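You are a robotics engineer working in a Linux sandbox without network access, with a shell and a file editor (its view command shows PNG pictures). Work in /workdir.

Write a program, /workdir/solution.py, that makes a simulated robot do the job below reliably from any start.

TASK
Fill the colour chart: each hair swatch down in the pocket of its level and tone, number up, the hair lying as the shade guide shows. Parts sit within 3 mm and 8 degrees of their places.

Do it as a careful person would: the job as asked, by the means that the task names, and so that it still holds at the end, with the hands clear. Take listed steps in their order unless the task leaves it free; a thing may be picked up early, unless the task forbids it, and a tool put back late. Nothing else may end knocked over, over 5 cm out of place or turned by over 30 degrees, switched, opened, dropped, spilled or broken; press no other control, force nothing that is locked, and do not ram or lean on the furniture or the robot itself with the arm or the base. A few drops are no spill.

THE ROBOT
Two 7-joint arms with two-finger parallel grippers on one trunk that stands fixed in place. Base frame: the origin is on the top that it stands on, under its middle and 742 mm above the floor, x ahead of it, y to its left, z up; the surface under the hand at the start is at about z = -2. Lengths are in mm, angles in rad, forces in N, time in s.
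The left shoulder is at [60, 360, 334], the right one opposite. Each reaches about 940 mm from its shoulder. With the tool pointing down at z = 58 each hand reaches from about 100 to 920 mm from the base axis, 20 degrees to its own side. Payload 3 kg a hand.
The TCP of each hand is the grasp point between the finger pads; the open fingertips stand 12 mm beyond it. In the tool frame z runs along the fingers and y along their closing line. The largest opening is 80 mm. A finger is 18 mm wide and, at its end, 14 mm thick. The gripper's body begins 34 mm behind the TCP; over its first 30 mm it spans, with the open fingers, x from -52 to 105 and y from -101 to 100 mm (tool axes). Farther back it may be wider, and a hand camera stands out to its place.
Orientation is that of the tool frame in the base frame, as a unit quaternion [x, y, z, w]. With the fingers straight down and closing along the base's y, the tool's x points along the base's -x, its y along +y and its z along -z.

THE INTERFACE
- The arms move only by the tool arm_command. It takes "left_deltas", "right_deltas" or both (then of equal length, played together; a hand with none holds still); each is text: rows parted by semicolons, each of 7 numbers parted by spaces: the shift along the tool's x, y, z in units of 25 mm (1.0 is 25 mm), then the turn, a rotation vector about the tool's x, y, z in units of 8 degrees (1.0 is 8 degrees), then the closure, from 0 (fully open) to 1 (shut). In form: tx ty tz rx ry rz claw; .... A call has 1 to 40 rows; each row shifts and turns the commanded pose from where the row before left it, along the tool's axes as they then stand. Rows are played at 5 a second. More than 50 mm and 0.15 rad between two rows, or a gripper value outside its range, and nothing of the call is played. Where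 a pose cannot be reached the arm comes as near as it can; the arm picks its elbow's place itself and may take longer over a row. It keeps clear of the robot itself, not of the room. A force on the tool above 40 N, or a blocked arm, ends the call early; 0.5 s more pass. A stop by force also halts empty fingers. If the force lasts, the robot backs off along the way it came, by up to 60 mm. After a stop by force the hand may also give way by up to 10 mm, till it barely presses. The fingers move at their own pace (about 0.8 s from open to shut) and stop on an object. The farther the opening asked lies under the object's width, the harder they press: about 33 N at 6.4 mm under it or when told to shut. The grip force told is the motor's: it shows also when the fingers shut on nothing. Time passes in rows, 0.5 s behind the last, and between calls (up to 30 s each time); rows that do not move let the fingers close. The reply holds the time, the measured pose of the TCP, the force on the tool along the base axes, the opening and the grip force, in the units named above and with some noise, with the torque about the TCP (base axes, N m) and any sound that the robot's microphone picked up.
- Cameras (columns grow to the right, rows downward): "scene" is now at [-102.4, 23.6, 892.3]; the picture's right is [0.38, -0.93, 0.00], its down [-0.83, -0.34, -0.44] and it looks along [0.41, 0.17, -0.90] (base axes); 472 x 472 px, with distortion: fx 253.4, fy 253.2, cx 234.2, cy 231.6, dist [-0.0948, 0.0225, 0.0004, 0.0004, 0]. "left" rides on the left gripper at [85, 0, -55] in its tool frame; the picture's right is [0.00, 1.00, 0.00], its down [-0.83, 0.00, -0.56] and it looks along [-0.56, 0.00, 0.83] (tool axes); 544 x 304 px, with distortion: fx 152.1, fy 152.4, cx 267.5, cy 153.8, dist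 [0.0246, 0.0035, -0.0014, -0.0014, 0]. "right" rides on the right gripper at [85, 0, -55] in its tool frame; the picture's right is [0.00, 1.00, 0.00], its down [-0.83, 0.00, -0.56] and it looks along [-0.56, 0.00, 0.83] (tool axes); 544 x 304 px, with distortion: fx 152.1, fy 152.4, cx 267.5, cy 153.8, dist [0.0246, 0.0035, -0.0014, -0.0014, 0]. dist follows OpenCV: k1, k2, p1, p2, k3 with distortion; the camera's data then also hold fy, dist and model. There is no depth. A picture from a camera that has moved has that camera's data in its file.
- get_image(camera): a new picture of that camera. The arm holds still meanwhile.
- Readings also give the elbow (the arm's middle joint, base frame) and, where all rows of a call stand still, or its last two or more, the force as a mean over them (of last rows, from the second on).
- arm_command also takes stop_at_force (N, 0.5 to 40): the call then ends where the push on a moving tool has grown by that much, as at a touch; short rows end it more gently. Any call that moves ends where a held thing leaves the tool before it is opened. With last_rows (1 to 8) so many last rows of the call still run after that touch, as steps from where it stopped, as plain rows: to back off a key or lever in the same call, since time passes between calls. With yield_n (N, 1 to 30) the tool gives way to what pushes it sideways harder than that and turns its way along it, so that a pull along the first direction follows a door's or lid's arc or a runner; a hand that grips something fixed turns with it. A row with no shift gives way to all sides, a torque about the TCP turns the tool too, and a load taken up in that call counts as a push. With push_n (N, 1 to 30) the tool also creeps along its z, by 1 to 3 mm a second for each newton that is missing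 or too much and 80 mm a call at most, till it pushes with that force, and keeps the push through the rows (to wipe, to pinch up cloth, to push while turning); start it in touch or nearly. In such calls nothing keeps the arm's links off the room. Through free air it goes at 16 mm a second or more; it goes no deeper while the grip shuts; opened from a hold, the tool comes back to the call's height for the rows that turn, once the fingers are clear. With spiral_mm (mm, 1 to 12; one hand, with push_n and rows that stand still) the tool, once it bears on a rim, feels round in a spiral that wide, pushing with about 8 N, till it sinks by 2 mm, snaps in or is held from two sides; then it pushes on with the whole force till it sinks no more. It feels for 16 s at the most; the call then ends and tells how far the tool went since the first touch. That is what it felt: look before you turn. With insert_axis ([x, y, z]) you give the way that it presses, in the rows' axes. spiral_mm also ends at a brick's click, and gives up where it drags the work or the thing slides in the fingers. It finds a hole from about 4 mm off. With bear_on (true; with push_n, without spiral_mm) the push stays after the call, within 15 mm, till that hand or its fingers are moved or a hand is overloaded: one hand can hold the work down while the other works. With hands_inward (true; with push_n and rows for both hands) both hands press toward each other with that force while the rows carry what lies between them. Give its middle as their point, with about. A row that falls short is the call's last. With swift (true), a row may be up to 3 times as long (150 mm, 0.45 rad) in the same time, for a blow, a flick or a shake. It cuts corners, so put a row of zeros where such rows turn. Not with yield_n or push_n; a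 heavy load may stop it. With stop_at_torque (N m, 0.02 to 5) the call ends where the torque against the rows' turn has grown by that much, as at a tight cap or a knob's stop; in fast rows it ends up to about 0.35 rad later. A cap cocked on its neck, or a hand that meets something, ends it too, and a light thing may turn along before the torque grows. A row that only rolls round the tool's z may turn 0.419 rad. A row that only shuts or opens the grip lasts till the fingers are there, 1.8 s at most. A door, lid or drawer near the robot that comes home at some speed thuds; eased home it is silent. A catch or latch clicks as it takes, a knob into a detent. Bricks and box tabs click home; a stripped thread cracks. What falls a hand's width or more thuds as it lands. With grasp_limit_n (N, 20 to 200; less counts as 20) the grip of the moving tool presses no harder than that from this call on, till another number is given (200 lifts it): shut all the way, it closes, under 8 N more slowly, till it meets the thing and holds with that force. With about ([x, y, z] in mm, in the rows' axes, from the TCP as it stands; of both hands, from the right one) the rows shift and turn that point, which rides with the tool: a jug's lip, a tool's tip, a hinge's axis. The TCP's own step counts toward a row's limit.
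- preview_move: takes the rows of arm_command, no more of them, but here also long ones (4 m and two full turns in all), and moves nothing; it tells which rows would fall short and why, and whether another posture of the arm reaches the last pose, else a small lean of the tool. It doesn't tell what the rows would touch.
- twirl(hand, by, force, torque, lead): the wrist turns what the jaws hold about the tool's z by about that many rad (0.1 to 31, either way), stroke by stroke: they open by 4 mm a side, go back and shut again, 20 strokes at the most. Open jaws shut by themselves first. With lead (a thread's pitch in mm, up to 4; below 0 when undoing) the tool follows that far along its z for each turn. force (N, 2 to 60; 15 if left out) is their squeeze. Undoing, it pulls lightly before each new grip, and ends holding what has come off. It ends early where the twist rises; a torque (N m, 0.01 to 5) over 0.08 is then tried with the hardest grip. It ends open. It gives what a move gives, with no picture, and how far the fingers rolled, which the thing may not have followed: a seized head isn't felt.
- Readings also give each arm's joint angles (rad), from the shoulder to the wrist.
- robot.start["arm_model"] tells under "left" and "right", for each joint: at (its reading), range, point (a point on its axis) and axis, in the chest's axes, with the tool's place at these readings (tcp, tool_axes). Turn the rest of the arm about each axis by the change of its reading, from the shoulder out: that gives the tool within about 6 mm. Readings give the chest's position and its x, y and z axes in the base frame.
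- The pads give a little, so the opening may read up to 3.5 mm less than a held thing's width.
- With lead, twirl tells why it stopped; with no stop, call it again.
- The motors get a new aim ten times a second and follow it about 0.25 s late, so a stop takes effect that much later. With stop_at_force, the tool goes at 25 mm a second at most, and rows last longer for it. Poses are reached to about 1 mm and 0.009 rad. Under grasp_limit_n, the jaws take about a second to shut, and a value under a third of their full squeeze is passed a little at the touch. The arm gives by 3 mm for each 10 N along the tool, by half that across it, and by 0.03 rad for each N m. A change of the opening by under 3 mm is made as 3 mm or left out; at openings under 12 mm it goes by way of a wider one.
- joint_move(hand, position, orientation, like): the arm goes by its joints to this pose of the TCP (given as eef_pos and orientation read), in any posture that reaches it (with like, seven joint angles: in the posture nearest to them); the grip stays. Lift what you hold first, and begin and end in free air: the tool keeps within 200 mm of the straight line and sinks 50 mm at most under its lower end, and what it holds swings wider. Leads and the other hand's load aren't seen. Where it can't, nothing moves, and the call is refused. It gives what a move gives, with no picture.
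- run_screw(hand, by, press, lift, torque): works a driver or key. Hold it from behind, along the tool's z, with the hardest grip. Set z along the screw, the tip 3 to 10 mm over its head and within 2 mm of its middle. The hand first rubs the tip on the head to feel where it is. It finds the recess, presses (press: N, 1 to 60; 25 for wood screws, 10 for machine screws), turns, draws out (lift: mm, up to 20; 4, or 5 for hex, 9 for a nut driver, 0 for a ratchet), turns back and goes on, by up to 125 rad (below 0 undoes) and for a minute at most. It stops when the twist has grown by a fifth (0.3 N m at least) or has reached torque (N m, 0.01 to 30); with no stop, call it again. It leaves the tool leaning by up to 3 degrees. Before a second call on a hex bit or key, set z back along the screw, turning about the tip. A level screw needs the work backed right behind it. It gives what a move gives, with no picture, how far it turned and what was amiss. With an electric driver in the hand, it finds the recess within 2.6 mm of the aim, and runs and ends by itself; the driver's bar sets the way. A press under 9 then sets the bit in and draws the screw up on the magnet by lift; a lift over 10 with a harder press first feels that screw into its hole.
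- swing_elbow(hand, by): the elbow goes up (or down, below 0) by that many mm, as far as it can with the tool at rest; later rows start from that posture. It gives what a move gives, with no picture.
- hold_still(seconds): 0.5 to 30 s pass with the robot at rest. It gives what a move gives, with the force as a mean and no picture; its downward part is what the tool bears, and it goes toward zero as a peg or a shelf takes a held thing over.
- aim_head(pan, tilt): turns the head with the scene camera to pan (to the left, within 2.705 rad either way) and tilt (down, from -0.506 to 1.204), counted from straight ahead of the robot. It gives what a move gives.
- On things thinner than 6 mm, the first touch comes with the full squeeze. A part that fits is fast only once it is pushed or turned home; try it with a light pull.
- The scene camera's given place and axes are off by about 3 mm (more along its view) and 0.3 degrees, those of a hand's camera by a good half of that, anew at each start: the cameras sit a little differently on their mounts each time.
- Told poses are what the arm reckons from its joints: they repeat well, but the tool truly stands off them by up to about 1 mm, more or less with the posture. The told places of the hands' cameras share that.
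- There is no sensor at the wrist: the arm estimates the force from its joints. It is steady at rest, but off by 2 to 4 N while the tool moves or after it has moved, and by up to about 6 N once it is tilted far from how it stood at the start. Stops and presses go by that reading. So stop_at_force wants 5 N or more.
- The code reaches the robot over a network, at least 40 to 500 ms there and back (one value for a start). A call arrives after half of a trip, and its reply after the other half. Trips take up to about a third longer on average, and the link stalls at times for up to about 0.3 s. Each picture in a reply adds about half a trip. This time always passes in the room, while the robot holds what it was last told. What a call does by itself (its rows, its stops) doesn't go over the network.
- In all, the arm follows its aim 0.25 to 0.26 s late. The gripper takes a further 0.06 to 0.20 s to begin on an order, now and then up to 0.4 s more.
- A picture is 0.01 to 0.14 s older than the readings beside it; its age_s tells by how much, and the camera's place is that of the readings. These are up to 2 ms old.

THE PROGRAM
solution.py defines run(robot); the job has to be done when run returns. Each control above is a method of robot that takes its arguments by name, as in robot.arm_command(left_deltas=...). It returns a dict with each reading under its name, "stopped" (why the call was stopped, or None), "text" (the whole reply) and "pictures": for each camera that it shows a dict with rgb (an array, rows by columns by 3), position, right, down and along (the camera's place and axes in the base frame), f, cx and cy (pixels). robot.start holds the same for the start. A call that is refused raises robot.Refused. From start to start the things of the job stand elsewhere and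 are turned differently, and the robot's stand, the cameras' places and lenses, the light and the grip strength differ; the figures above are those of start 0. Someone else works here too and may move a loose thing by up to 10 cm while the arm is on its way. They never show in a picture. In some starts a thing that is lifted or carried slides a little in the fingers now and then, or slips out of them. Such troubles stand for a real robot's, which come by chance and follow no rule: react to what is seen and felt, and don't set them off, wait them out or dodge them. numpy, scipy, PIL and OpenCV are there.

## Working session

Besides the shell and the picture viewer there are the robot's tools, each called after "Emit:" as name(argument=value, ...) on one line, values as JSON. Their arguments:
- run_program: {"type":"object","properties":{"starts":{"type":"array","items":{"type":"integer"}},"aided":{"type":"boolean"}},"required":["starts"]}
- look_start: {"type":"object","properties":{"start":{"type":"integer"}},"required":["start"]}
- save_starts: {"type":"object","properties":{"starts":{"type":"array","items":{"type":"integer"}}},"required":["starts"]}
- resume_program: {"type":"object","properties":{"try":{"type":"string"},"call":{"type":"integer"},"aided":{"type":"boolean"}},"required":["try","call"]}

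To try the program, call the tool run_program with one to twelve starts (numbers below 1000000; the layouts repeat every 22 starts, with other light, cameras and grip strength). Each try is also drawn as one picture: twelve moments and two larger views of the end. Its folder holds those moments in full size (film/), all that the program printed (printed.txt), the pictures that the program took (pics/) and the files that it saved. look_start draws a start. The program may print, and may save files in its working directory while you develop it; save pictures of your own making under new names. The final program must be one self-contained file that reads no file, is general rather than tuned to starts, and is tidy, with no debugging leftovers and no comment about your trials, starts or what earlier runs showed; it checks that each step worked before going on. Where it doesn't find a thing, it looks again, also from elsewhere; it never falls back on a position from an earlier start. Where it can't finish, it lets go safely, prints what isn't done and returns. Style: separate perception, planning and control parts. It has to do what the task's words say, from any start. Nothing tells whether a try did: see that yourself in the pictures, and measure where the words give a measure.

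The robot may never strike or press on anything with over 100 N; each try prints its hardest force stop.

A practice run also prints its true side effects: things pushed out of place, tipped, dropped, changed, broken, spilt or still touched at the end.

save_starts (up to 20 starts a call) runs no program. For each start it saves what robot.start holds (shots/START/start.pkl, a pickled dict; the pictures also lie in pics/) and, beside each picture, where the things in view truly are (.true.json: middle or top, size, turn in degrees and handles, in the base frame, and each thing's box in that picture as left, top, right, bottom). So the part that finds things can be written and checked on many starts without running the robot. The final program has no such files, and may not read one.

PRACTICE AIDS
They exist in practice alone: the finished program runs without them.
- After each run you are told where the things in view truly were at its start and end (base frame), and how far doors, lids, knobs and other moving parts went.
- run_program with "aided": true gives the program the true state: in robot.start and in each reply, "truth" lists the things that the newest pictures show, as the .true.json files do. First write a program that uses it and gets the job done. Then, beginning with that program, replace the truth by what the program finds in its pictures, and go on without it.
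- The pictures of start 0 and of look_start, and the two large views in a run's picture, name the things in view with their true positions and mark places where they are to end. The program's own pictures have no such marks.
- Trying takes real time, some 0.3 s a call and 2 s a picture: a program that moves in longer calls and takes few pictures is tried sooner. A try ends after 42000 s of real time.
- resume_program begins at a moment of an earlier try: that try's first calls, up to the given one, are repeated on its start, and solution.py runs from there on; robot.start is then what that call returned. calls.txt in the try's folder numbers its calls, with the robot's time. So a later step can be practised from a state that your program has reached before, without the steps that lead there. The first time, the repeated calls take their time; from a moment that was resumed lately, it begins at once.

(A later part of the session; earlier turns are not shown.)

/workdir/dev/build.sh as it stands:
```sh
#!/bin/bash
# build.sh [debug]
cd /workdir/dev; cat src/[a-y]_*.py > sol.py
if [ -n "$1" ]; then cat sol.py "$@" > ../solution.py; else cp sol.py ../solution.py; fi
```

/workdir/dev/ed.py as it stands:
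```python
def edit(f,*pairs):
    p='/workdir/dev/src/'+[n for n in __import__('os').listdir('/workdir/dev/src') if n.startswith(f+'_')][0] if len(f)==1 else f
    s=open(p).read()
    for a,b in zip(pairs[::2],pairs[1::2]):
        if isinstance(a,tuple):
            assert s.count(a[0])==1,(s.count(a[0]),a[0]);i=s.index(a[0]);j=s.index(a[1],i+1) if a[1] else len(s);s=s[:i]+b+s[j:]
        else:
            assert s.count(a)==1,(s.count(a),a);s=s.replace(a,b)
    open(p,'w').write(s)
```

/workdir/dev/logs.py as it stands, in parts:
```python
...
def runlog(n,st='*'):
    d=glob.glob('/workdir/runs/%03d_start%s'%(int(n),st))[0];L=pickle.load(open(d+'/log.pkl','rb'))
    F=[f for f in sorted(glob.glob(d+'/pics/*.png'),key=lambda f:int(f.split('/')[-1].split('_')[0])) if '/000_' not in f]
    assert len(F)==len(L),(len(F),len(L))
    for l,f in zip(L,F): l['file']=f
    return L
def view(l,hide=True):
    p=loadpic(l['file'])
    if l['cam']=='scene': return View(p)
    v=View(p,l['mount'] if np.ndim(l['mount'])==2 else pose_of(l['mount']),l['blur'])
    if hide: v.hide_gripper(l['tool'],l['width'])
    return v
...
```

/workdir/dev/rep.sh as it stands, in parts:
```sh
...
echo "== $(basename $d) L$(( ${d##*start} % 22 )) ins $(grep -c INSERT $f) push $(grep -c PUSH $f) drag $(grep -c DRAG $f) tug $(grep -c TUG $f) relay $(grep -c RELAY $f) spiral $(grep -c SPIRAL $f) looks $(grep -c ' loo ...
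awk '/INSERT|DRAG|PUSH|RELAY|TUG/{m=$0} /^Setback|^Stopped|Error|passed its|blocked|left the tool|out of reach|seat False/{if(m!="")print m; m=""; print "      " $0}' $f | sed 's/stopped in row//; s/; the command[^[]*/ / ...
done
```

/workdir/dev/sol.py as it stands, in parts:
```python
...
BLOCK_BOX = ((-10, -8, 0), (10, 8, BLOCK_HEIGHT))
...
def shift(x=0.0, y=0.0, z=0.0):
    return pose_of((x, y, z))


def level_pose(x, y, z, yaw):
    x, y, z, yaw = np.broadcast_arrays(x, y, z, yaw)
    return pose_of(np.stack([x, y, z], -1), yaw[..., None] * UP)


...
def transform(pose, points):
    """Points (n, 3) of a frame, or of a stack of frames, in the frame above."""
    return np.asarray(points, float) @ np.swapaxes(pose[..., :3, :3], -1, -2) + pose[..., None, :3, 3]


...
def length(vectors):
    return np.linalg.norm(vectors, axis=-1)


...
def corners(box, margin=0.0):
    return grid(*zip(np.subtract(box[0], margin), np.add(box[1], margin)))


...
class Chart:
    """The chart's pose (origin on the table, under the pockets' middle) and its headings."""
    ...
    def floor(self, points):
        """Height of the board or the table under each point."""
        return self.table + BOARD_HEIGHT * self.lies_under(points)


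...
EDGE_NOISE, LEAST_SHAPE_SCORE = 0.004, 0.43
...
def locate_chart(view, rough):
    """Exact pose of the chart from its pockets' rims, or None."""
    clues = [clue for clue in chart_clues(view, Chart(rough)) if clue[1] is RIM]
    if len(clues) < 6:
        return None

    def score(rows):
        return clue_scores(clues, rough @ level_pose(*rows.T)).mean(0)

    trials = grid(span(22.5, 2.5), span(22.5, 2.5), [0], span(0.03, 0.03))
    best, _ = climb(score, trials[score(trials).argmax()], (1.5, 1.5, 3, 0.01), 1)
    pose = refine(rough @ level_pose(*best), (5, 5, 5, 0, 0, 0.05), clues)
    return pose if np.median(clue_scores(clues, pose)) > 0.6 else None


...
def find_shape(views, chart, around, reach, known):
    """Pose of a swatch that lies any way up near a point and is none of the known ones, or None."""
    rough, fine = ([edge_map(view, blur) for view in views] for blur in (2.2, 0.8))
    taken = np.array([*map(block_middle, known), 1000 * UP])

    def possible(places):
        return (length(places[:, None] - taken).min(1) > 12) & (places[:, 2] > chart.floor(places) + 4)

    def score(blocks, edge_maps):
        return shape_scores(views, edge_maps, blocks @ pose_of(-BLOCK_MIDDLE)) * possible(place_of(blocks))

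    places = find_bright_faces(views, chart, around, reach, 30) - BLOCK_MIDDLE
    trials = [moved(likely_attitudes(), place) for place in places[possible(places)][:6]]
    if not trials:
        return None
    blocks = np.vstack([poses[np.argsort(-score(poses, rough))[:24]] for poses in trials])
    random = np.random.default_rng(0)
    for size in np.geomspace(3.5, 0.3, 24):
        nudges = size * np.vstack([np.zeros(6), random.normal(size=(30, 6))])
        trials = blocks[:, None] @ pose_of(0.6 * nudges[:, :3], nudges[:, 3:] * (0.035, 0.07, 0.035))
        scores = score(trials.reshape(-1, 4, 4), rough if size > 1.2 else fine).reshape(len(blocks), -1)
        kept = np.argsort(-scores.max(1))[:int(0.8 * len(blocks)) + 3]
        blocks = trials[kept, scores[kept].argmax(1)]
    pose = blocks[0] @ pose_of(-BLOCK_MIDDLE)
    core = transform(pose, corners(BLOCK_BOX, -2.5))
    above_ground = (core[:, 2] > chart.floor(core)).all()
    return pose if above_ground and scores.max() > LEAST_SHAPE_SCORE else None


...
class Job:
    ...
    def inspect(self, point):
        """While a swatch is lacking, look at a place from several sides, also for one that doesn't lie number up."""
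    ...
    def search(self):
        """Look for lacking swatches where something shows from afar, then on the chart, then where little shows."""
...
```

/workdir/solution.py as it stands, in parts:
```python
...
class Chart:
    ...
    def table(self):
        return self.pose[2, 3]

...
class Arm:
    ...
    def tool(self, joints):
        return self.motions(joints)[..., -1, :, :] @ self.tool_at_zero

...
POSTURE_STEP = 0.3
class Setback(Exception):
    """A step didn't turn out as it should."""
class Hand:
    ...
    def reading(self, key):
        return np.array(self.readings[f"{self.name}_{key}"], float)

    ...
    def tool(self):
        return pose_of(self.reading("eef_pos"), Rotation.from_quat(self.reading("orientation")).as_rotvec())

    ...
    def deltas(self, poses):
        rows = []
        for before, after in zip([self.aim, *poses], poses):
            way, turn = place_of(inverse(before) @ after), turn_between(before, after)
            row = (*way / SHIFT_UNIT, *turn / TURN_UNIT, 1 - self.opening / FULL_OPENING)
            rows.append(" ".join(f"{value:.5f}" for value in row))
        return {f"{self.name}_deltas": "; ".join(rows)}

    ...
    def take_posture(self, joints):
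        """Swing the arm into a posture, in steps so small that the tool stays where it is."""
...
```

```bash
cd /workdir/dev; ./build.sh; grep -v '^ *$' ../runs/032_start2331/printed.txt | grep -v '\^\^\|~~' | tail -34 | head -31 | sed 's/  */ /g; s/stopped in row//; s/; the command[^[]*/ /' | cut -c1-190; grep -n 'search done' ../runs/032_start2331/printed.txt | head -2
```

```text
 727.5 posture left [341.1 -7.9 68.6] 0.257 -> 0.258 0.35 
 728.3 posture left [341.1 -7.9 68.6] 0.258 -> 0.258 0.44 
 729.9 posture left [357.3 -10.2 68.8] 0.239 -> 0.185 0.32 
 730.8 posture left [357.3 -10.2 68.8] 0.185 -> 0.185 0.41 
 731.5 posture left [357.3 -10.2 68.8] 0.185 -> 0.185 0.49 
 732.3 posture left [357.3 -10.2 68.8] 0.185 -> 0.581 0.57 stopped (left hand): the force on the tool passed its limit at 58 N (the readings are from after the stop) 
Traceback (most recent call last):
 File "solution.py", line 2311, in run
 try: _run(_R(robot))
 File "solution.py", line 2336, in _run
 if job.undone(): job.work_off();job.survey()
 File "solution.py", line 2227, in work_off
 {"insert": self.insert, "relay": self.relay}.get(move.kind, self.slide)(move)
 File "solution.py", line 2264, in g
 r=f(self,*a,**k)
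 File "solution.py", line 2128, in insert
 self.pick(move)
 File "solution.py", line 2331, in bad_pick
 job.go(m.hand,T);hand.grip(26);hand.grip(0)
 File "solution.py", line 1907, in go
 if not hand.travel(tools[1:count + 1]):
 File "solution.py", line 1767, in travel
 arrived = self.follow(poses)
 File "solution.py", line 1758, in follow
 self.readings.update(self.robot.arm_command(**self.deltas(part), **options))
 File "solution.py", line 2273, in g
 r=f(**a);s.n+=1
40: 108.4 search done 0 16
```

```bash
cd /workdir/runs; grep -v '^ *$' 032_start2331/printed.txt | grep -B24 '^Traceback' | head -19 | sed 's/  */ /g; s/stopped in row//; s/; the command[^[]*/ /' | cut -c1-130
python3 - <<'E'
import glob,re,numpy as np
n=0;bad=[]
for f in sorted(glob.glob('/workdir/runs/0[123]*/printed.txt')):
    if int(f.split('/')[3][:3])<18: continue
    for l in open(f):
        m=re.search(r'posture (\w+) \[(.*)\] (\S+) -> (\S+) (\S+)(.*)',l)
        if m:
            a,b,c=map(float,m.group(3,4,5));n+=1
            if abs(b-c)>0.12 or abs(b-a)>0.36 or m.group(6).strip(): bad.append((f.split('/')[3].replace('_start','/'),m.group(1)[0],[int(float(x)) for x in m.group(2).split()],a,b,c))
print(n,len(bad))
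import collections
print(collections.Counter(b[0] for b in bad))
print([b for b in bad if abs(b[4]-b[3])>0.36])
print([b for b in bad if b[0]!='032/2331'][:12])
E
```

```text
 682.1 read 10.3(0.98/2.2/4.8) 1.1s
 684.7 read 10.3(0.98/1.1/0.9) 0.5s
 690.0 grip 19.2
 694.8 held [-0.17 -0.48 -0.09] [-0.65 0.05 0.43] [0.92] [0.97] 
 694.8 pocket [-0.75 0.08 -0.15]
 700.8 seat True [-0.1 -0.95 -0.52] F [-2.1 2.6 9.1] 19.2
 703.8 read 10.3(0.98/1.2/0.9) 0.8s
 703.8 TRUE [([186.0, -159.0, -1.0], 180.0, 159), ([318.0, -203.0, 6.0], 11.0, 90)]
 703.8 #487 INSERT 10.6 left cost 1.7 [134.1 29.1 -5.7] -114.2 h-90 p20 
 707.6 read 10.6(0.99/1.5/2.7) 1.5s
 710.4 read 10.6(0.97/1.3/1.4) 0.3s
 715.5 grip 19.2
 716.9 posture left [135.6 28.8 58.1] 0.45 -> 0.279 0.27 
 718.2 posture left [135.6 28.8 58.1] 0.279 -> 0.115 0.08 
 722.6 posture left [309.4 -2.4 67. ] 0.209 -> 0.298 0.33 
 723.6 posture left [309.4 -2.4 67. ] 0.298 -> 0.297 0.46 
 725.1 posture left [326. -5.4 67.1] 0.274 -> 0.274 0.37 
 725.9 posture left [326. -5.4 67.1] 0.274 -> 0.274 0.46 
 727.5 posture left [341.1 -7.9 68.6] 0.257 -> 0.258 0.35 
2247 112
Counter({'018/36': 12, '018/0': 10, '019/4': 10, '032/2331': 10, '019/3': 7, '021/6': 6, '028/2233': 6, '020/33': 5, '020/36': 5, '020/41': 5, '018/37': 4, '020/22': 4, '021/12': 4, '021/2': 4, '026/2210': 4, '028/2220': 3, '032/12': 3, '021/3': 2, '021/4': 2, '028/2217': 2, '018/35': 1, '019/16': 1, '020/34': 1, '021/5': 1})
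[('018/0', 'l', [358, 514, 60], 0.056, -1.014, -0.36), ('018/36', 'l', [307, 107, 127], -1.773, -0.525, -1.03), ('018/36', 'l', [223, 505, 65], 1.854, 1.115, 1.33), ('018/36', 'l', [223, 505, 65], 1.04, 0.668, 0.8), ('018/37', 'r', [349, -116, 76], -1.175, -0.164, -0.5), ('019/3', 'l', [371, 83, 57], 0.318, 1.045, 0.58), ('019/4', 'l', [469, 288, 64], 0.028, -1.223, -0.56), ('019/4', 'r', [320, -397, 60], -1.595, -1.134, -1.06), ('020/41', 'l', [350, 76, 151], -1.852, -1.175, -0.93), ('020/41', 'l', [350, 76, 151], -1.175, -0.775, -0.68), ('021/5', 'l', [393, 180, 97], -0.634, -0.265, -0.28), ('026/2210', 'r', [310, 17, 173], 1.077, 0.689, 0.0), ('028/2220', 'l', [282, -52, 175], 0.517, 0.052, 0.0), ('028/2233', 'l', [322, 46, 147], -1.836, -1.143, -1.03), ('032/2331', 'l', [357, -10, 68], 0.185, 0.581, 0.57)]
[('018/0', 'l', [358, 514, 60], -0.216, 0.056, -0.31), ('018/0', 'l', [358, 514, 60], 0.056, -1.014, -0.36), ('018/0', 'l', [358, 514, 60], -1.014, -1.018, -0.4), ('018/0', 'l', [358, 514, 60], -1.018, -0.836, -0.45), ('018/0', 'l', [358, 514, 60], -0.836, -0.838, -0.5), ('018/0', 'l', [358, 514, 60], -0.838, -0.836, -0.54), ('018/0', 'l', [249, 23, 61], 0.044, 0.325, 0.17), ('018/0', 'l', [249, 23, 61], 0.325, 0.644, 0.3), ('018/0', 'l', [249, 23, 61], 0.644, 0.805, 0.43), ('018/0', 'l', [249, 23, 61], 0.805, 0.745, 0.56), ('018/35', 'l', [467, -278, 59], -0.171, -0.288, -0.16), ('018/36', 'l', [284, 89, 60], -0.29, -0.291, -0.16)]
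```

```bash
cd /workdir/dev; python3 - <<'E'
from ed import edit
edit('d',
'''POSTURE_STEP = 0.3
''','''POSTURE_STEP, SWING_HEIGHT = 0.3, 120.0
''',
'''            self.readings.update(self.robot.arm_command(**self.deltas(part), **options))
''','''            try:
                self.readings.update(self.robot.arm_command(**self.deltas(part), **options))
            except self.robot.Refused:
                return False
''',
('    def take_posture(self, joints):',None),
'''    def take_posture(self, joints):
        """Swing the arm into a posture, in steps so small that the tool stays where it is.

        Where the arm can't follow them, the wide swing that is left is made only well above the table.
        """
        pose = {"position": self.reading("eef_pos").tolist(), "orientation": self.reading("orientation").tolist()}
        change = abs(self.joints - joints).max()
        steps = np.linspace(self.joints, joints, int(change / POSTURE_STEP) + 2)[1:] if change > 0.1 else ()
        with contextlib.suppress(self.robot.Refused):
            for like in steps:
                if abs(self.joints - like).max() > 2.5 * POSTURE_STEP and self.tool[2, 3] < SWING_HEIGHT:
                    break
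                self.readings.update(self.robot.joint_move(hand=self.name, like=like.tolist(), **pose))
                self.aim = self.tool
                if self.readings["stopped"]:
                    raise Setback("the arm was stopped while it changed its posture")

''')
E
./build.sh; python3 lint.py; sed -n '/def take_posture/,/^MOST_ROUNDS/p' ../solution.py | tail -9; md5sum ../solution.py; rm -rf src_v7; cp -r src src_v7; grep -B3 -A2 'passed its' ../runs/032_start12/printed.txt | sed 's/  */ /g; s/stopped in row//; s/; the command[^[]*/ /' | cut -c1-150; cat ../runs/032_*/printed.txt | grep Setback | sed 's/[0-9]\+\.[0-9]/N/' | sort | uniq -c; grep -c 'RELAY None' ../runs/032_*/printed.txt; ./build.sh dbg.py ex10.py
```

```text
unused def run
long lines 0 of 2259
                self.aim = self.tool
                if self.readings["stopped"]:
                    raise Setback("the arm was stopped while it changed its posture")

# ----------------------------------------------------------------------------
# The job
# ----------------------------------------------------------------------------

MOST_ROUNDS = 6
2468b5a84f2ed931741439fe232d0862  ../solution.py
1213.8 posture left [359. 195.9 59. ] 0.946 -> 0.85 0.71 
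1216.0 posture left [359. 195.9 59. ] 0.85 -> 0.56 0.47 
1217.3 posture left [359. 195.9 59. ] 0.56 -> 0.239 0.23 
1218.6 STOP #727  12 (left hand): the force on the tool passed its limit at 44 N (the readings are from after the stop) [364.4, 171.7, 60.5] [0.6, -0.
1221.5 #727 look [408. 220. 18.] 0 
1223.6 read 6.1(0.98/1.2/1.0) 8.3(0.98/1.8/2.7) 4.1(0.99/1.2/1.9) 10.1(0.96/1.0/0.4) 6.3(0.98/2.0/3.5) 4.3(0.99/1.9/6.6) 10.3(0.98/1.6/2.5) 8.1(0.99/2
     31 Setback: dropped on purpose.
      1 Setback: swatch N has slipped.
      1 Setback: swatch N isn't as it was thought to be.
      1 Setback: swatch N isn't where it was thought to be.
      1 Setback: the arm was stopped on its way.
      1 Setback: the fingers missed swatch N.
      1 Setback: the swatch has slipped out on the way.
      1 Setback: there is no clear way.
../runs/032_start12/printed.txt:4
../runs/032_start2/printed.txt:6
../runs/032_start2331/printed.txt:1
../runs/032_start3/printed.txt:9
```

```bash
cd /workdir/runs; grep -B12 -A1 'passed its' 032_start12/printed.txt | sed 's/  */ /g; s/stopped in row//; s/; the command[^[]*/ /' | cut -c1-130 | head -9; grep -A1 'passed its' 032_start12/printed.txt | cut -c150-; grep -A6 'passed its' 032_start12/printed.txt | grep -E 'Setback|INSERT|RELAY' | cut -c1-120; grep -A12 'RELAY None' 032_*/printed.txt | grep -c 'missed an over'
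```

```text
1193.7 #705 INSERT 8.1 left cost 0.0 [435.2 41.7 -1.2] -74.4 h-90 p0 
1196.3 read 10.1(0.98/1.2/1.1) 8.1(0.99/2.6/4.0) 10.3(0.99/2.2/5.1) 1.8s
1199.7 read 8.1(0.98/1.3/1.3) 0.3s
1204.7 grip 19.4
1206.1 posture left [435.4 42.2 59.1] 0.475 -> 0.241 0.24 
1207.5 posture left [435.4 42.2 59.1] 0.241 -> 0.007 0.0 
1212.9 grip 4.0
1212.9 DROP [([367.0, 203.0, 39.0], 58.0, 116)]
Setback: dropped on purpose.
e [364.4, 171.7, 60.5] [0.6, -0.1, 1.1] 0.0

1227.3 #733 RELAY 8.1 right cost 4.6 [385.8 154.4   9.4] -157.5 tilt 9 h0 p9 op32 turn0 [431.3  59.3   3.6] -0.1 tilt 9
0
```

Emit:
run_program(starts=[2331,4], aided=true)

```text
start 2331: the program ran to its end; ended at 2338 s after 1443 calls; force stops 1, the hardest at 40 N; side effects: none; picture: runs/033_start2331/film.png
truly, at the start (base frame, mm): hair swatch middle [230.0, -222.0, 3.0], turned -147.0 degrees; hair swatch middle [342.0, -266.0, 3.0], turned 12.0 degrees; hair swatch middle [264.0, 273.0, 3.0], turned 75.0 degrees; hair swatch middle [436.0, -282.0, 3.0], turned 112.0 degrees; hair swatch middle [362.0, 355.0, 3.0], turned 51.0 degrees; hair swatch middle [322.0, -195.0, 3.0], turned 142.0 degrees; hair swatch middle [457.0, -405.0, 3.0], turned -80.0 degrees; hair swatch middle [345.0, 181.0, 3.0], turned -143.0 degrees; hair swatch middle [221.0, 193.0, 3.0], turned -163.0 degrees; hair swatch middle [517.0, 159.0, 3.0], turned -107.0 degrees; hair swatch middle [534.0, -366.0, 3.0], turned -20.0 degrees; hair swatch middle [128.0, 256.0, 3.0], turned -69.0 degrees; hair swatch middle [365.0, -372.0, 3.0], turned 66.0 degrees; hair swatch middle [385.0, 267.0, 3.0], turned -119.0 degrees; hair swatch middle [398.0, -196.0, 3.0], turned -51.0 degrees; hair swatch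 middle [116.0, 37.0, 3.0], turned -114.0 degrees
truly, at the end (base frame, mm): hair swatch middle [474.0, 46.0, 13.0], turned -79.0 degrees; hair swatch middle [483.0, 0.0, 13.0], turned -76.0 degrees; hair swatch middle [492.0, -44.0, 13.0], turned -79.0 degrees; hair swatch middle [501.0, -89.0, 13.0], turned -79.0 degrees; hair swatch middle [406.0, 33.0, 13.0], turned -79.0 degrees; hair swatch middle [415.0, -13.0, 13.0], turned -79.0 degrees; hair swatch middle [425.0, -57.0, 13.0], turned -79.0 degrees; hair swatch middle [433.0, -102.0, 13.0], turned -79.0 degrees; hair swatch middle [339.0, 20.0, 13.0], turned -79.0 degrees; hair swatch middle [348.0, -25.0, 13.0], turned -79.0 degrees; hair swatch middle [356.0, -70.0, 13.0], turned -79.0 degrees; hair swatch middle [365.0, -116.0, 13.0], turned -79.0 degrees; hair swatch middle [271.0, 7.0, 13.0], turned -79.0 degrees; hair swatch middle [280.0, -38.0, 13.0], turned -80.0 degrees; hair swatch middle [288.0, -84.0, 13.0], turned -79.0 degrees; hair swatch middle [297.0, -129.0, 13.0], turned -79.0 degrees
6  86.3] -0.204 -> -0.002 -0.0 
2335.8    posture right [ 366.3 -390.6  493.2] -0.248 -> -0.12 -0.12 
2336.9    posture right [ 366.3 -390.6  493.2] -0.12 -> -0.012 -0.0 
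Not in []
cpu 550 pics 334
                                                                                                                                                                                                                                                                                                                                                                                                                                                                                                                                                                                                                                                                                                                                                                                                                                                                                                                                                                                                                                                                                                                                                                                                                                                                                                                                                                                                                                                                                                                                                                                                                                                                                                                                                                                                                                                                                                                                                                                                                                                                                                                                                                                                                                                                                                                                                                                            .

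start 4: the program ran to its end; ended at 2430 s after 1437 calls; force stops 0; side effects: none; picture: runs/033_start4/film.png
truly, at the start (base frame, mm): hair swatch middle [519.0, -273.0, 4.0], turned 116.0 degrees; hair swatch middle [444.0, -196.0, 4.0], turned -47.0 degrees; hair swatch middle [401.0, 339.0, 4.0], turned 28.0 degrees; hair swatch middle [339.0, -255.0, 4.0], turned -1.0 degrees; hair swatch middle [439.0, 241.0, 4.0], turned 58.0 degrees; hair swatch middle [415.0, -291.0, 4.0], turned 32.0 degrees; hair swatch middle [145.0, -14.0, 4.0], turned 63.0 degrees; hair swatch middle [169.0, 113.0, 4.0], turned 19.0 degrees; hair swatch middle [260.0, 292.0, 4.0], turned -52.0 degrees; hair swatch middle [552.0, 148.0, 4.0], turned 84.0 degrees; hair swatch middle [151.0, -93.0, 4.0], turned -55.0 degrees; hair swatch middle [524.0, 234.0, 4.0], turned -66.0 degrees; hair swatch middle [235.0, -221.0, 4.0], turned 145.0 degrees; hair swatch middle [254.0, 168.0, 4.0], turned -128.0 degrees; hair swatch middle [297.0, -416.0, 4.0], turned -166.0 degrees; hair swatch middle [588.0, 299.0, 4.0], turned 72.0 degrees
truly, at the end (base frame, mm): hair swatch middle [482.0, 42.0, 14.0], turned -91.0 degrees; hair swatch middle [481.0, -5.0, 14.0], turned -91.0 degrees; hair swatch middle [480.0, -50.0, 14.0], turned -91.0 degrees; hair swatch middle [479.0, -96.0, 14.0], turned -91.0 degrees; hair swatch middle [413.0, 44.0, 14.0], turned -91.0 degrees; hair swatch middle [412.0, -2.0, 14.0], turned -91.0 degrees; hair swatch middle [412.0, -48.0, 14.0], turned -91.0 degrees; hair swatch middle [411.0, -94.0, 14.0], turned -91.0 degrees; hair swatch middle [344.0, 46.0, 14.0], turned -92.0 degrees; hair swatch middle [343.0, -1.0, 14.0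], turned -91.0 degrees; hair swatch middle [342.0, -46.0, 14.0], turned -92.0 degrees; hair swatch middle [341.0, -93.0, 14.0], turned -91.0 degrees; hair swatch middle [276.0, 48.0, 14.0], turned -91.0 degrees; hair swatch middle [274.0, 1.0, 14.0], turned -92.0 degrees; hair swatch middle [273.0, -45.0, 14.0], turned -91.0 degrees; hair swatch middle [273.0, -90.0, 14.0], turned -91.0 degrees
(0.99/1.1/2.5) 10.4(0.99/1.3/2.2) 1.0s
2427.9    posture left [368.  390.9 493. ] -0.281 -> -0.134 -0.14 
2429.0    posture left [368.  390.9 493. ] -0.134 -> -0.002 0.0 
Not in []
cpu 596 pics 337
                                                                                                                                                                                                                                                                                                                                                                                                                                                                                                                                                                                                                                                                                                                                                                                                                                                                                                                                                                                                                                                                                                                                                                                                                                                                                                                                                                                                                                                                                                                                                                                                                                                                                                                                                                                                                                                                           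                                                                                                                                                                                                                                                                                                                                                                                                                                                                                                                 .
```

```bash
cd /workdir/dev; ./build.sh; md5sum ../solution.py; cat ../runs/033_*/printed.txt | grep -E 'Setback|Not in|Error|Refused' | sed 's/[0-9]\+\.[0-9]/N/' | sort | uniq -c
```

```text
2468b5a84f2ed931741439fe232d0862  ../solution.py
      2 Not in []
     16 Setback: dropped on purpose.
      1 Setback: the fingers met something at swatch N.
      1 Setback: the fingers missed an overturned swatch.
```

```bash
cd /workdir/runs; for s in 2331 4; do grep -E 'DROP|SHAPE|SEARCH|search done|RELAY None|Setback: the' 033_start$s/printed.txt | sed 's/^ *[0-9.]* *//; s/\.0\([],)]\)/\1/g; s/\.[0-9]\+\([] ]\)/\1/g; s/  */ /g; s/, /,/g; s/ h-\?[0-9]* p.*//; s/#[0-9]* RELAY None.*/R/; s/SHAPE None/-/; s/DROP \[\]/D/' | cut -c1-90 | tr '\n' ' '; echo; echo; done
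```

```text
SEARCH 16 search done 0 16 DROP [([283,-176,8],-130,10)] - DROP [([422,-76,15],9,177)] SHAPE [423 -96. 21] -2 tilt 174 R SHAPE [ 469 -180 13] -125 tilt 160 DROP [([479,-191,-1],-135,159),([362,30,15],89,176)] SHAPE [382 30 22] 168 tilt 176 R SHAPE [391 198 12] -49 tilt 161 DROP [([479,-191,-1],-135,159),([324,-217,6],-22,90),([403,210,-1],-45,159)] SHAPE [ 338 -232 3] -109 tilt 90 DROP [([376,0,15],-81,4),([479,-191,-1],-135,159),([324,-217,6],-22,90),([403,210,-1],-45, DROP [([461,-322,-1],171,159),([479,-191,-1],-135,159),([324,-217,6],-22,90),([403,210,-1] SHAPE [ 344 -186 42] -104 tilt 61 R Setback: the fingers missed an overturned swatch. - SHAPE [ 338 -232 4] -108 tilt 93 - SHAPE [ 464 -307 13] -176 tilt 161 DROP [([461,-322,-1],171,159),([381,-73,28],-96,28),([479,-191,-1],-135,159),([324,-217,6] - - SHAPE [ 468 -179 13] -131 tilt 159 SHAPE [391. 198 13] -51 tilt 158 SHAPE [ 338 -232 4] -108 tilt 89 SHAPE [ 463 -307 13] 179 tilt 163 SEARCH 1 - - - - - - - - - - - - - search done 1 15 - DROP [([461,-322,-1],171,159),([479,-191,-1],-135,159),([324,-217,6],-22,90),([458,4,16],- - R SHAPE [ 298 -226 4] 134 tilt 89 R SHAPE [ 470 -332 3] 168 tilt 86 R R SHAPE [369 229 3] -139 tilt 88 R R R SHAPE [ 473 -245 4. ] -174 tilt 90 R 

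SEARCH 16 search done 0 16 DROP [([366,-35,15],-108,3)] DROP [([418,-40,14],54,165)] SHAPE [431 -51 26] 65 tilt 168 R SHAPE [ 444 -176. 14] 140 tilt 160 DROP [([433,-186,-1],134,159)] DROP [([433,-186,-1],134,159),([339,-5,9],12,159)] - SHAPE [ 444 -176 13] 128 tilt 161 SEARCH 1 - - - - SHAPE [342 -20 24] 13 tilt 159 search done 0 16 R SHAPE [416 202 13] 21 tilt 162 DROP [([433,-186,-1],134,159),([405,213,-1],45,159),([251,-160,-1],34,159)] SHAPE [ 259 -172 14] 49 tilt 161 DROP [([433,-186,-1],134,159),([405,213,-1],45,159),([244,-170,-1],37,159)] - - SHAPE [ 444 -176 14. ] 144 tilt 158 SHAPE [415 201 13] 41 tilt 161 SEARCH 1 - - - - - - - - - - - - search done 1 15 DROP [([433,-186,-1],134,159),([405,213,-1],45,159),([282,-84,17],-68,7),([244,-170,-1],37 - DROP [([433,-186,-1],134,159),([405,213,-1],45,159),([391,-78,12],-21,152),([244,-170,-1], SHAPE [380 -90 26] 62 tilt 153 R SHAPE [ 312 -185. 14. ] 16 tilt 159 Setback: the fingers met something at swatch 10.1. SHAPE [ 249 -176 12] 28 tilt 161 R SHAPE [ 434 -325 4] -59 tilt 88 R SHAPE [ 325 -242 5] 9 tilt 92 R SHAPE [381 249 5. ] 142 tilt 90 R R R R SHAPE [ 361 -243 4] 3 tilt 90 R 
```

```bash
cd /workdir/dev; cat > t_shape4.py <<'E'
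import sol,inspect,sys
src=inspect.getsource(sol.find_shape).replace('return pose if above_ground and scores.max() > LEAST_SHAPE_SCORE else None','return pose,scores.max(),(core[:,2]-chart.floor(core)).min()').replace('return None','return None,0,0')
exec(src,sol.__dict__)
from logs import *
L=runlog(33,sys.argv[1]);out=[]
for i,l in enumerate(L):
    for n in l['notes']:
        if n[0]!='shape': continue
        ch=Chart(l['chart'])
        if n[1] is not None:
            c=transform(n[1],corners(BLOCK_BOX,-2.5));out.append('%.1f'%(c[:,2]-ch.floor(c)).min());continue
        S=L[i-3:i+1];T=list({tuple(t['centre']):t for k in S for t in k['truth'] if t['name']=='hair swatch'}.values())
        p=np.mean([transform(k['tool'],[(45,0,80)])[0] for k in S],0)
        todo=[t for t in T if t['tilt']>20 and length((t['centre']-p)[:2])<60]
        if todo:
            known=[level_pose(*t['centre'],np.radians(t['yaw']))@shift(0,20,-9) for t in T if t['tilt']<=20]
            P,s,g=sol.find_shape([view(k) for k in S],ch,p,90,known)
            print(i,[(t['centre'],t['tilt']) for t in todo],None if P is None else transform(P,[(0,-20,9)])[0].round(),'%.2f %.1f'%(s,g))
print(*out)
E
export OMP_NUM_THREADS=1; (python3 t_shape4.py 4 > ../tmp/s1.txt 2>&1 & python3 t_shape4.py 2331 > ../tmp/s2.txt 2>&1; wait); cat ../tmp/s1.txt ../tmp/s2.txt | sed 's/\.0\([],]\)/\1/g' | cut -c1-140
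```

```text
131 [([244, -170, -1], 159)] [ 243. -170.   -3.] 0.43 1.4
5.1 2.8 2.0 3.1 2.0 2.4 2.4 1.9 3.8 2.3 1.4 1.5 2.0 2.3 2.2
111 [([324, -217, 6], 90)] [ 324. -217.    5.] 0.57 2.6
119 [([324, -217, 6], 90)] [ 324. -217.    5.] 0.55 2.1
133 [([381, -73, 28], 28)] [381. -73.  27.] 0.56 5.0
137 [([381, -73, 28], 28)] [381. -72.  27.] 0.62 4.7
197 [([381, -73, 28], 28)] [381. -73.  27.] 0.53 4.1
202 [([381, -73, 28], 28)] [382. -73.  27.] 0.51 4.5
222 [([381, -73, 28], 28)] [381. -76.  32.] 0.29 22.1
240 [([324, -217, 6], 90)] [ 324. -217.    5.] 0.54 2.0
1.7 2.7 2.4 2.1 1.5 41.8 1.6 2.3 2.6 2.5 2.3 2.5 2.7 1.3 1.4 2.0
```

```bash
cd /workdir; md5sum solution.py; wc -l solution.py; ls; cd dev; python lint.py 2>&1 | tail -5
```

```text
2468b5a84f2ed931741439fe232d0862  solution.py
2259 solution.py
dev
pics
runs
shots
solution.py
start0
tmp
unused def run
long lines 0 of 2259
```

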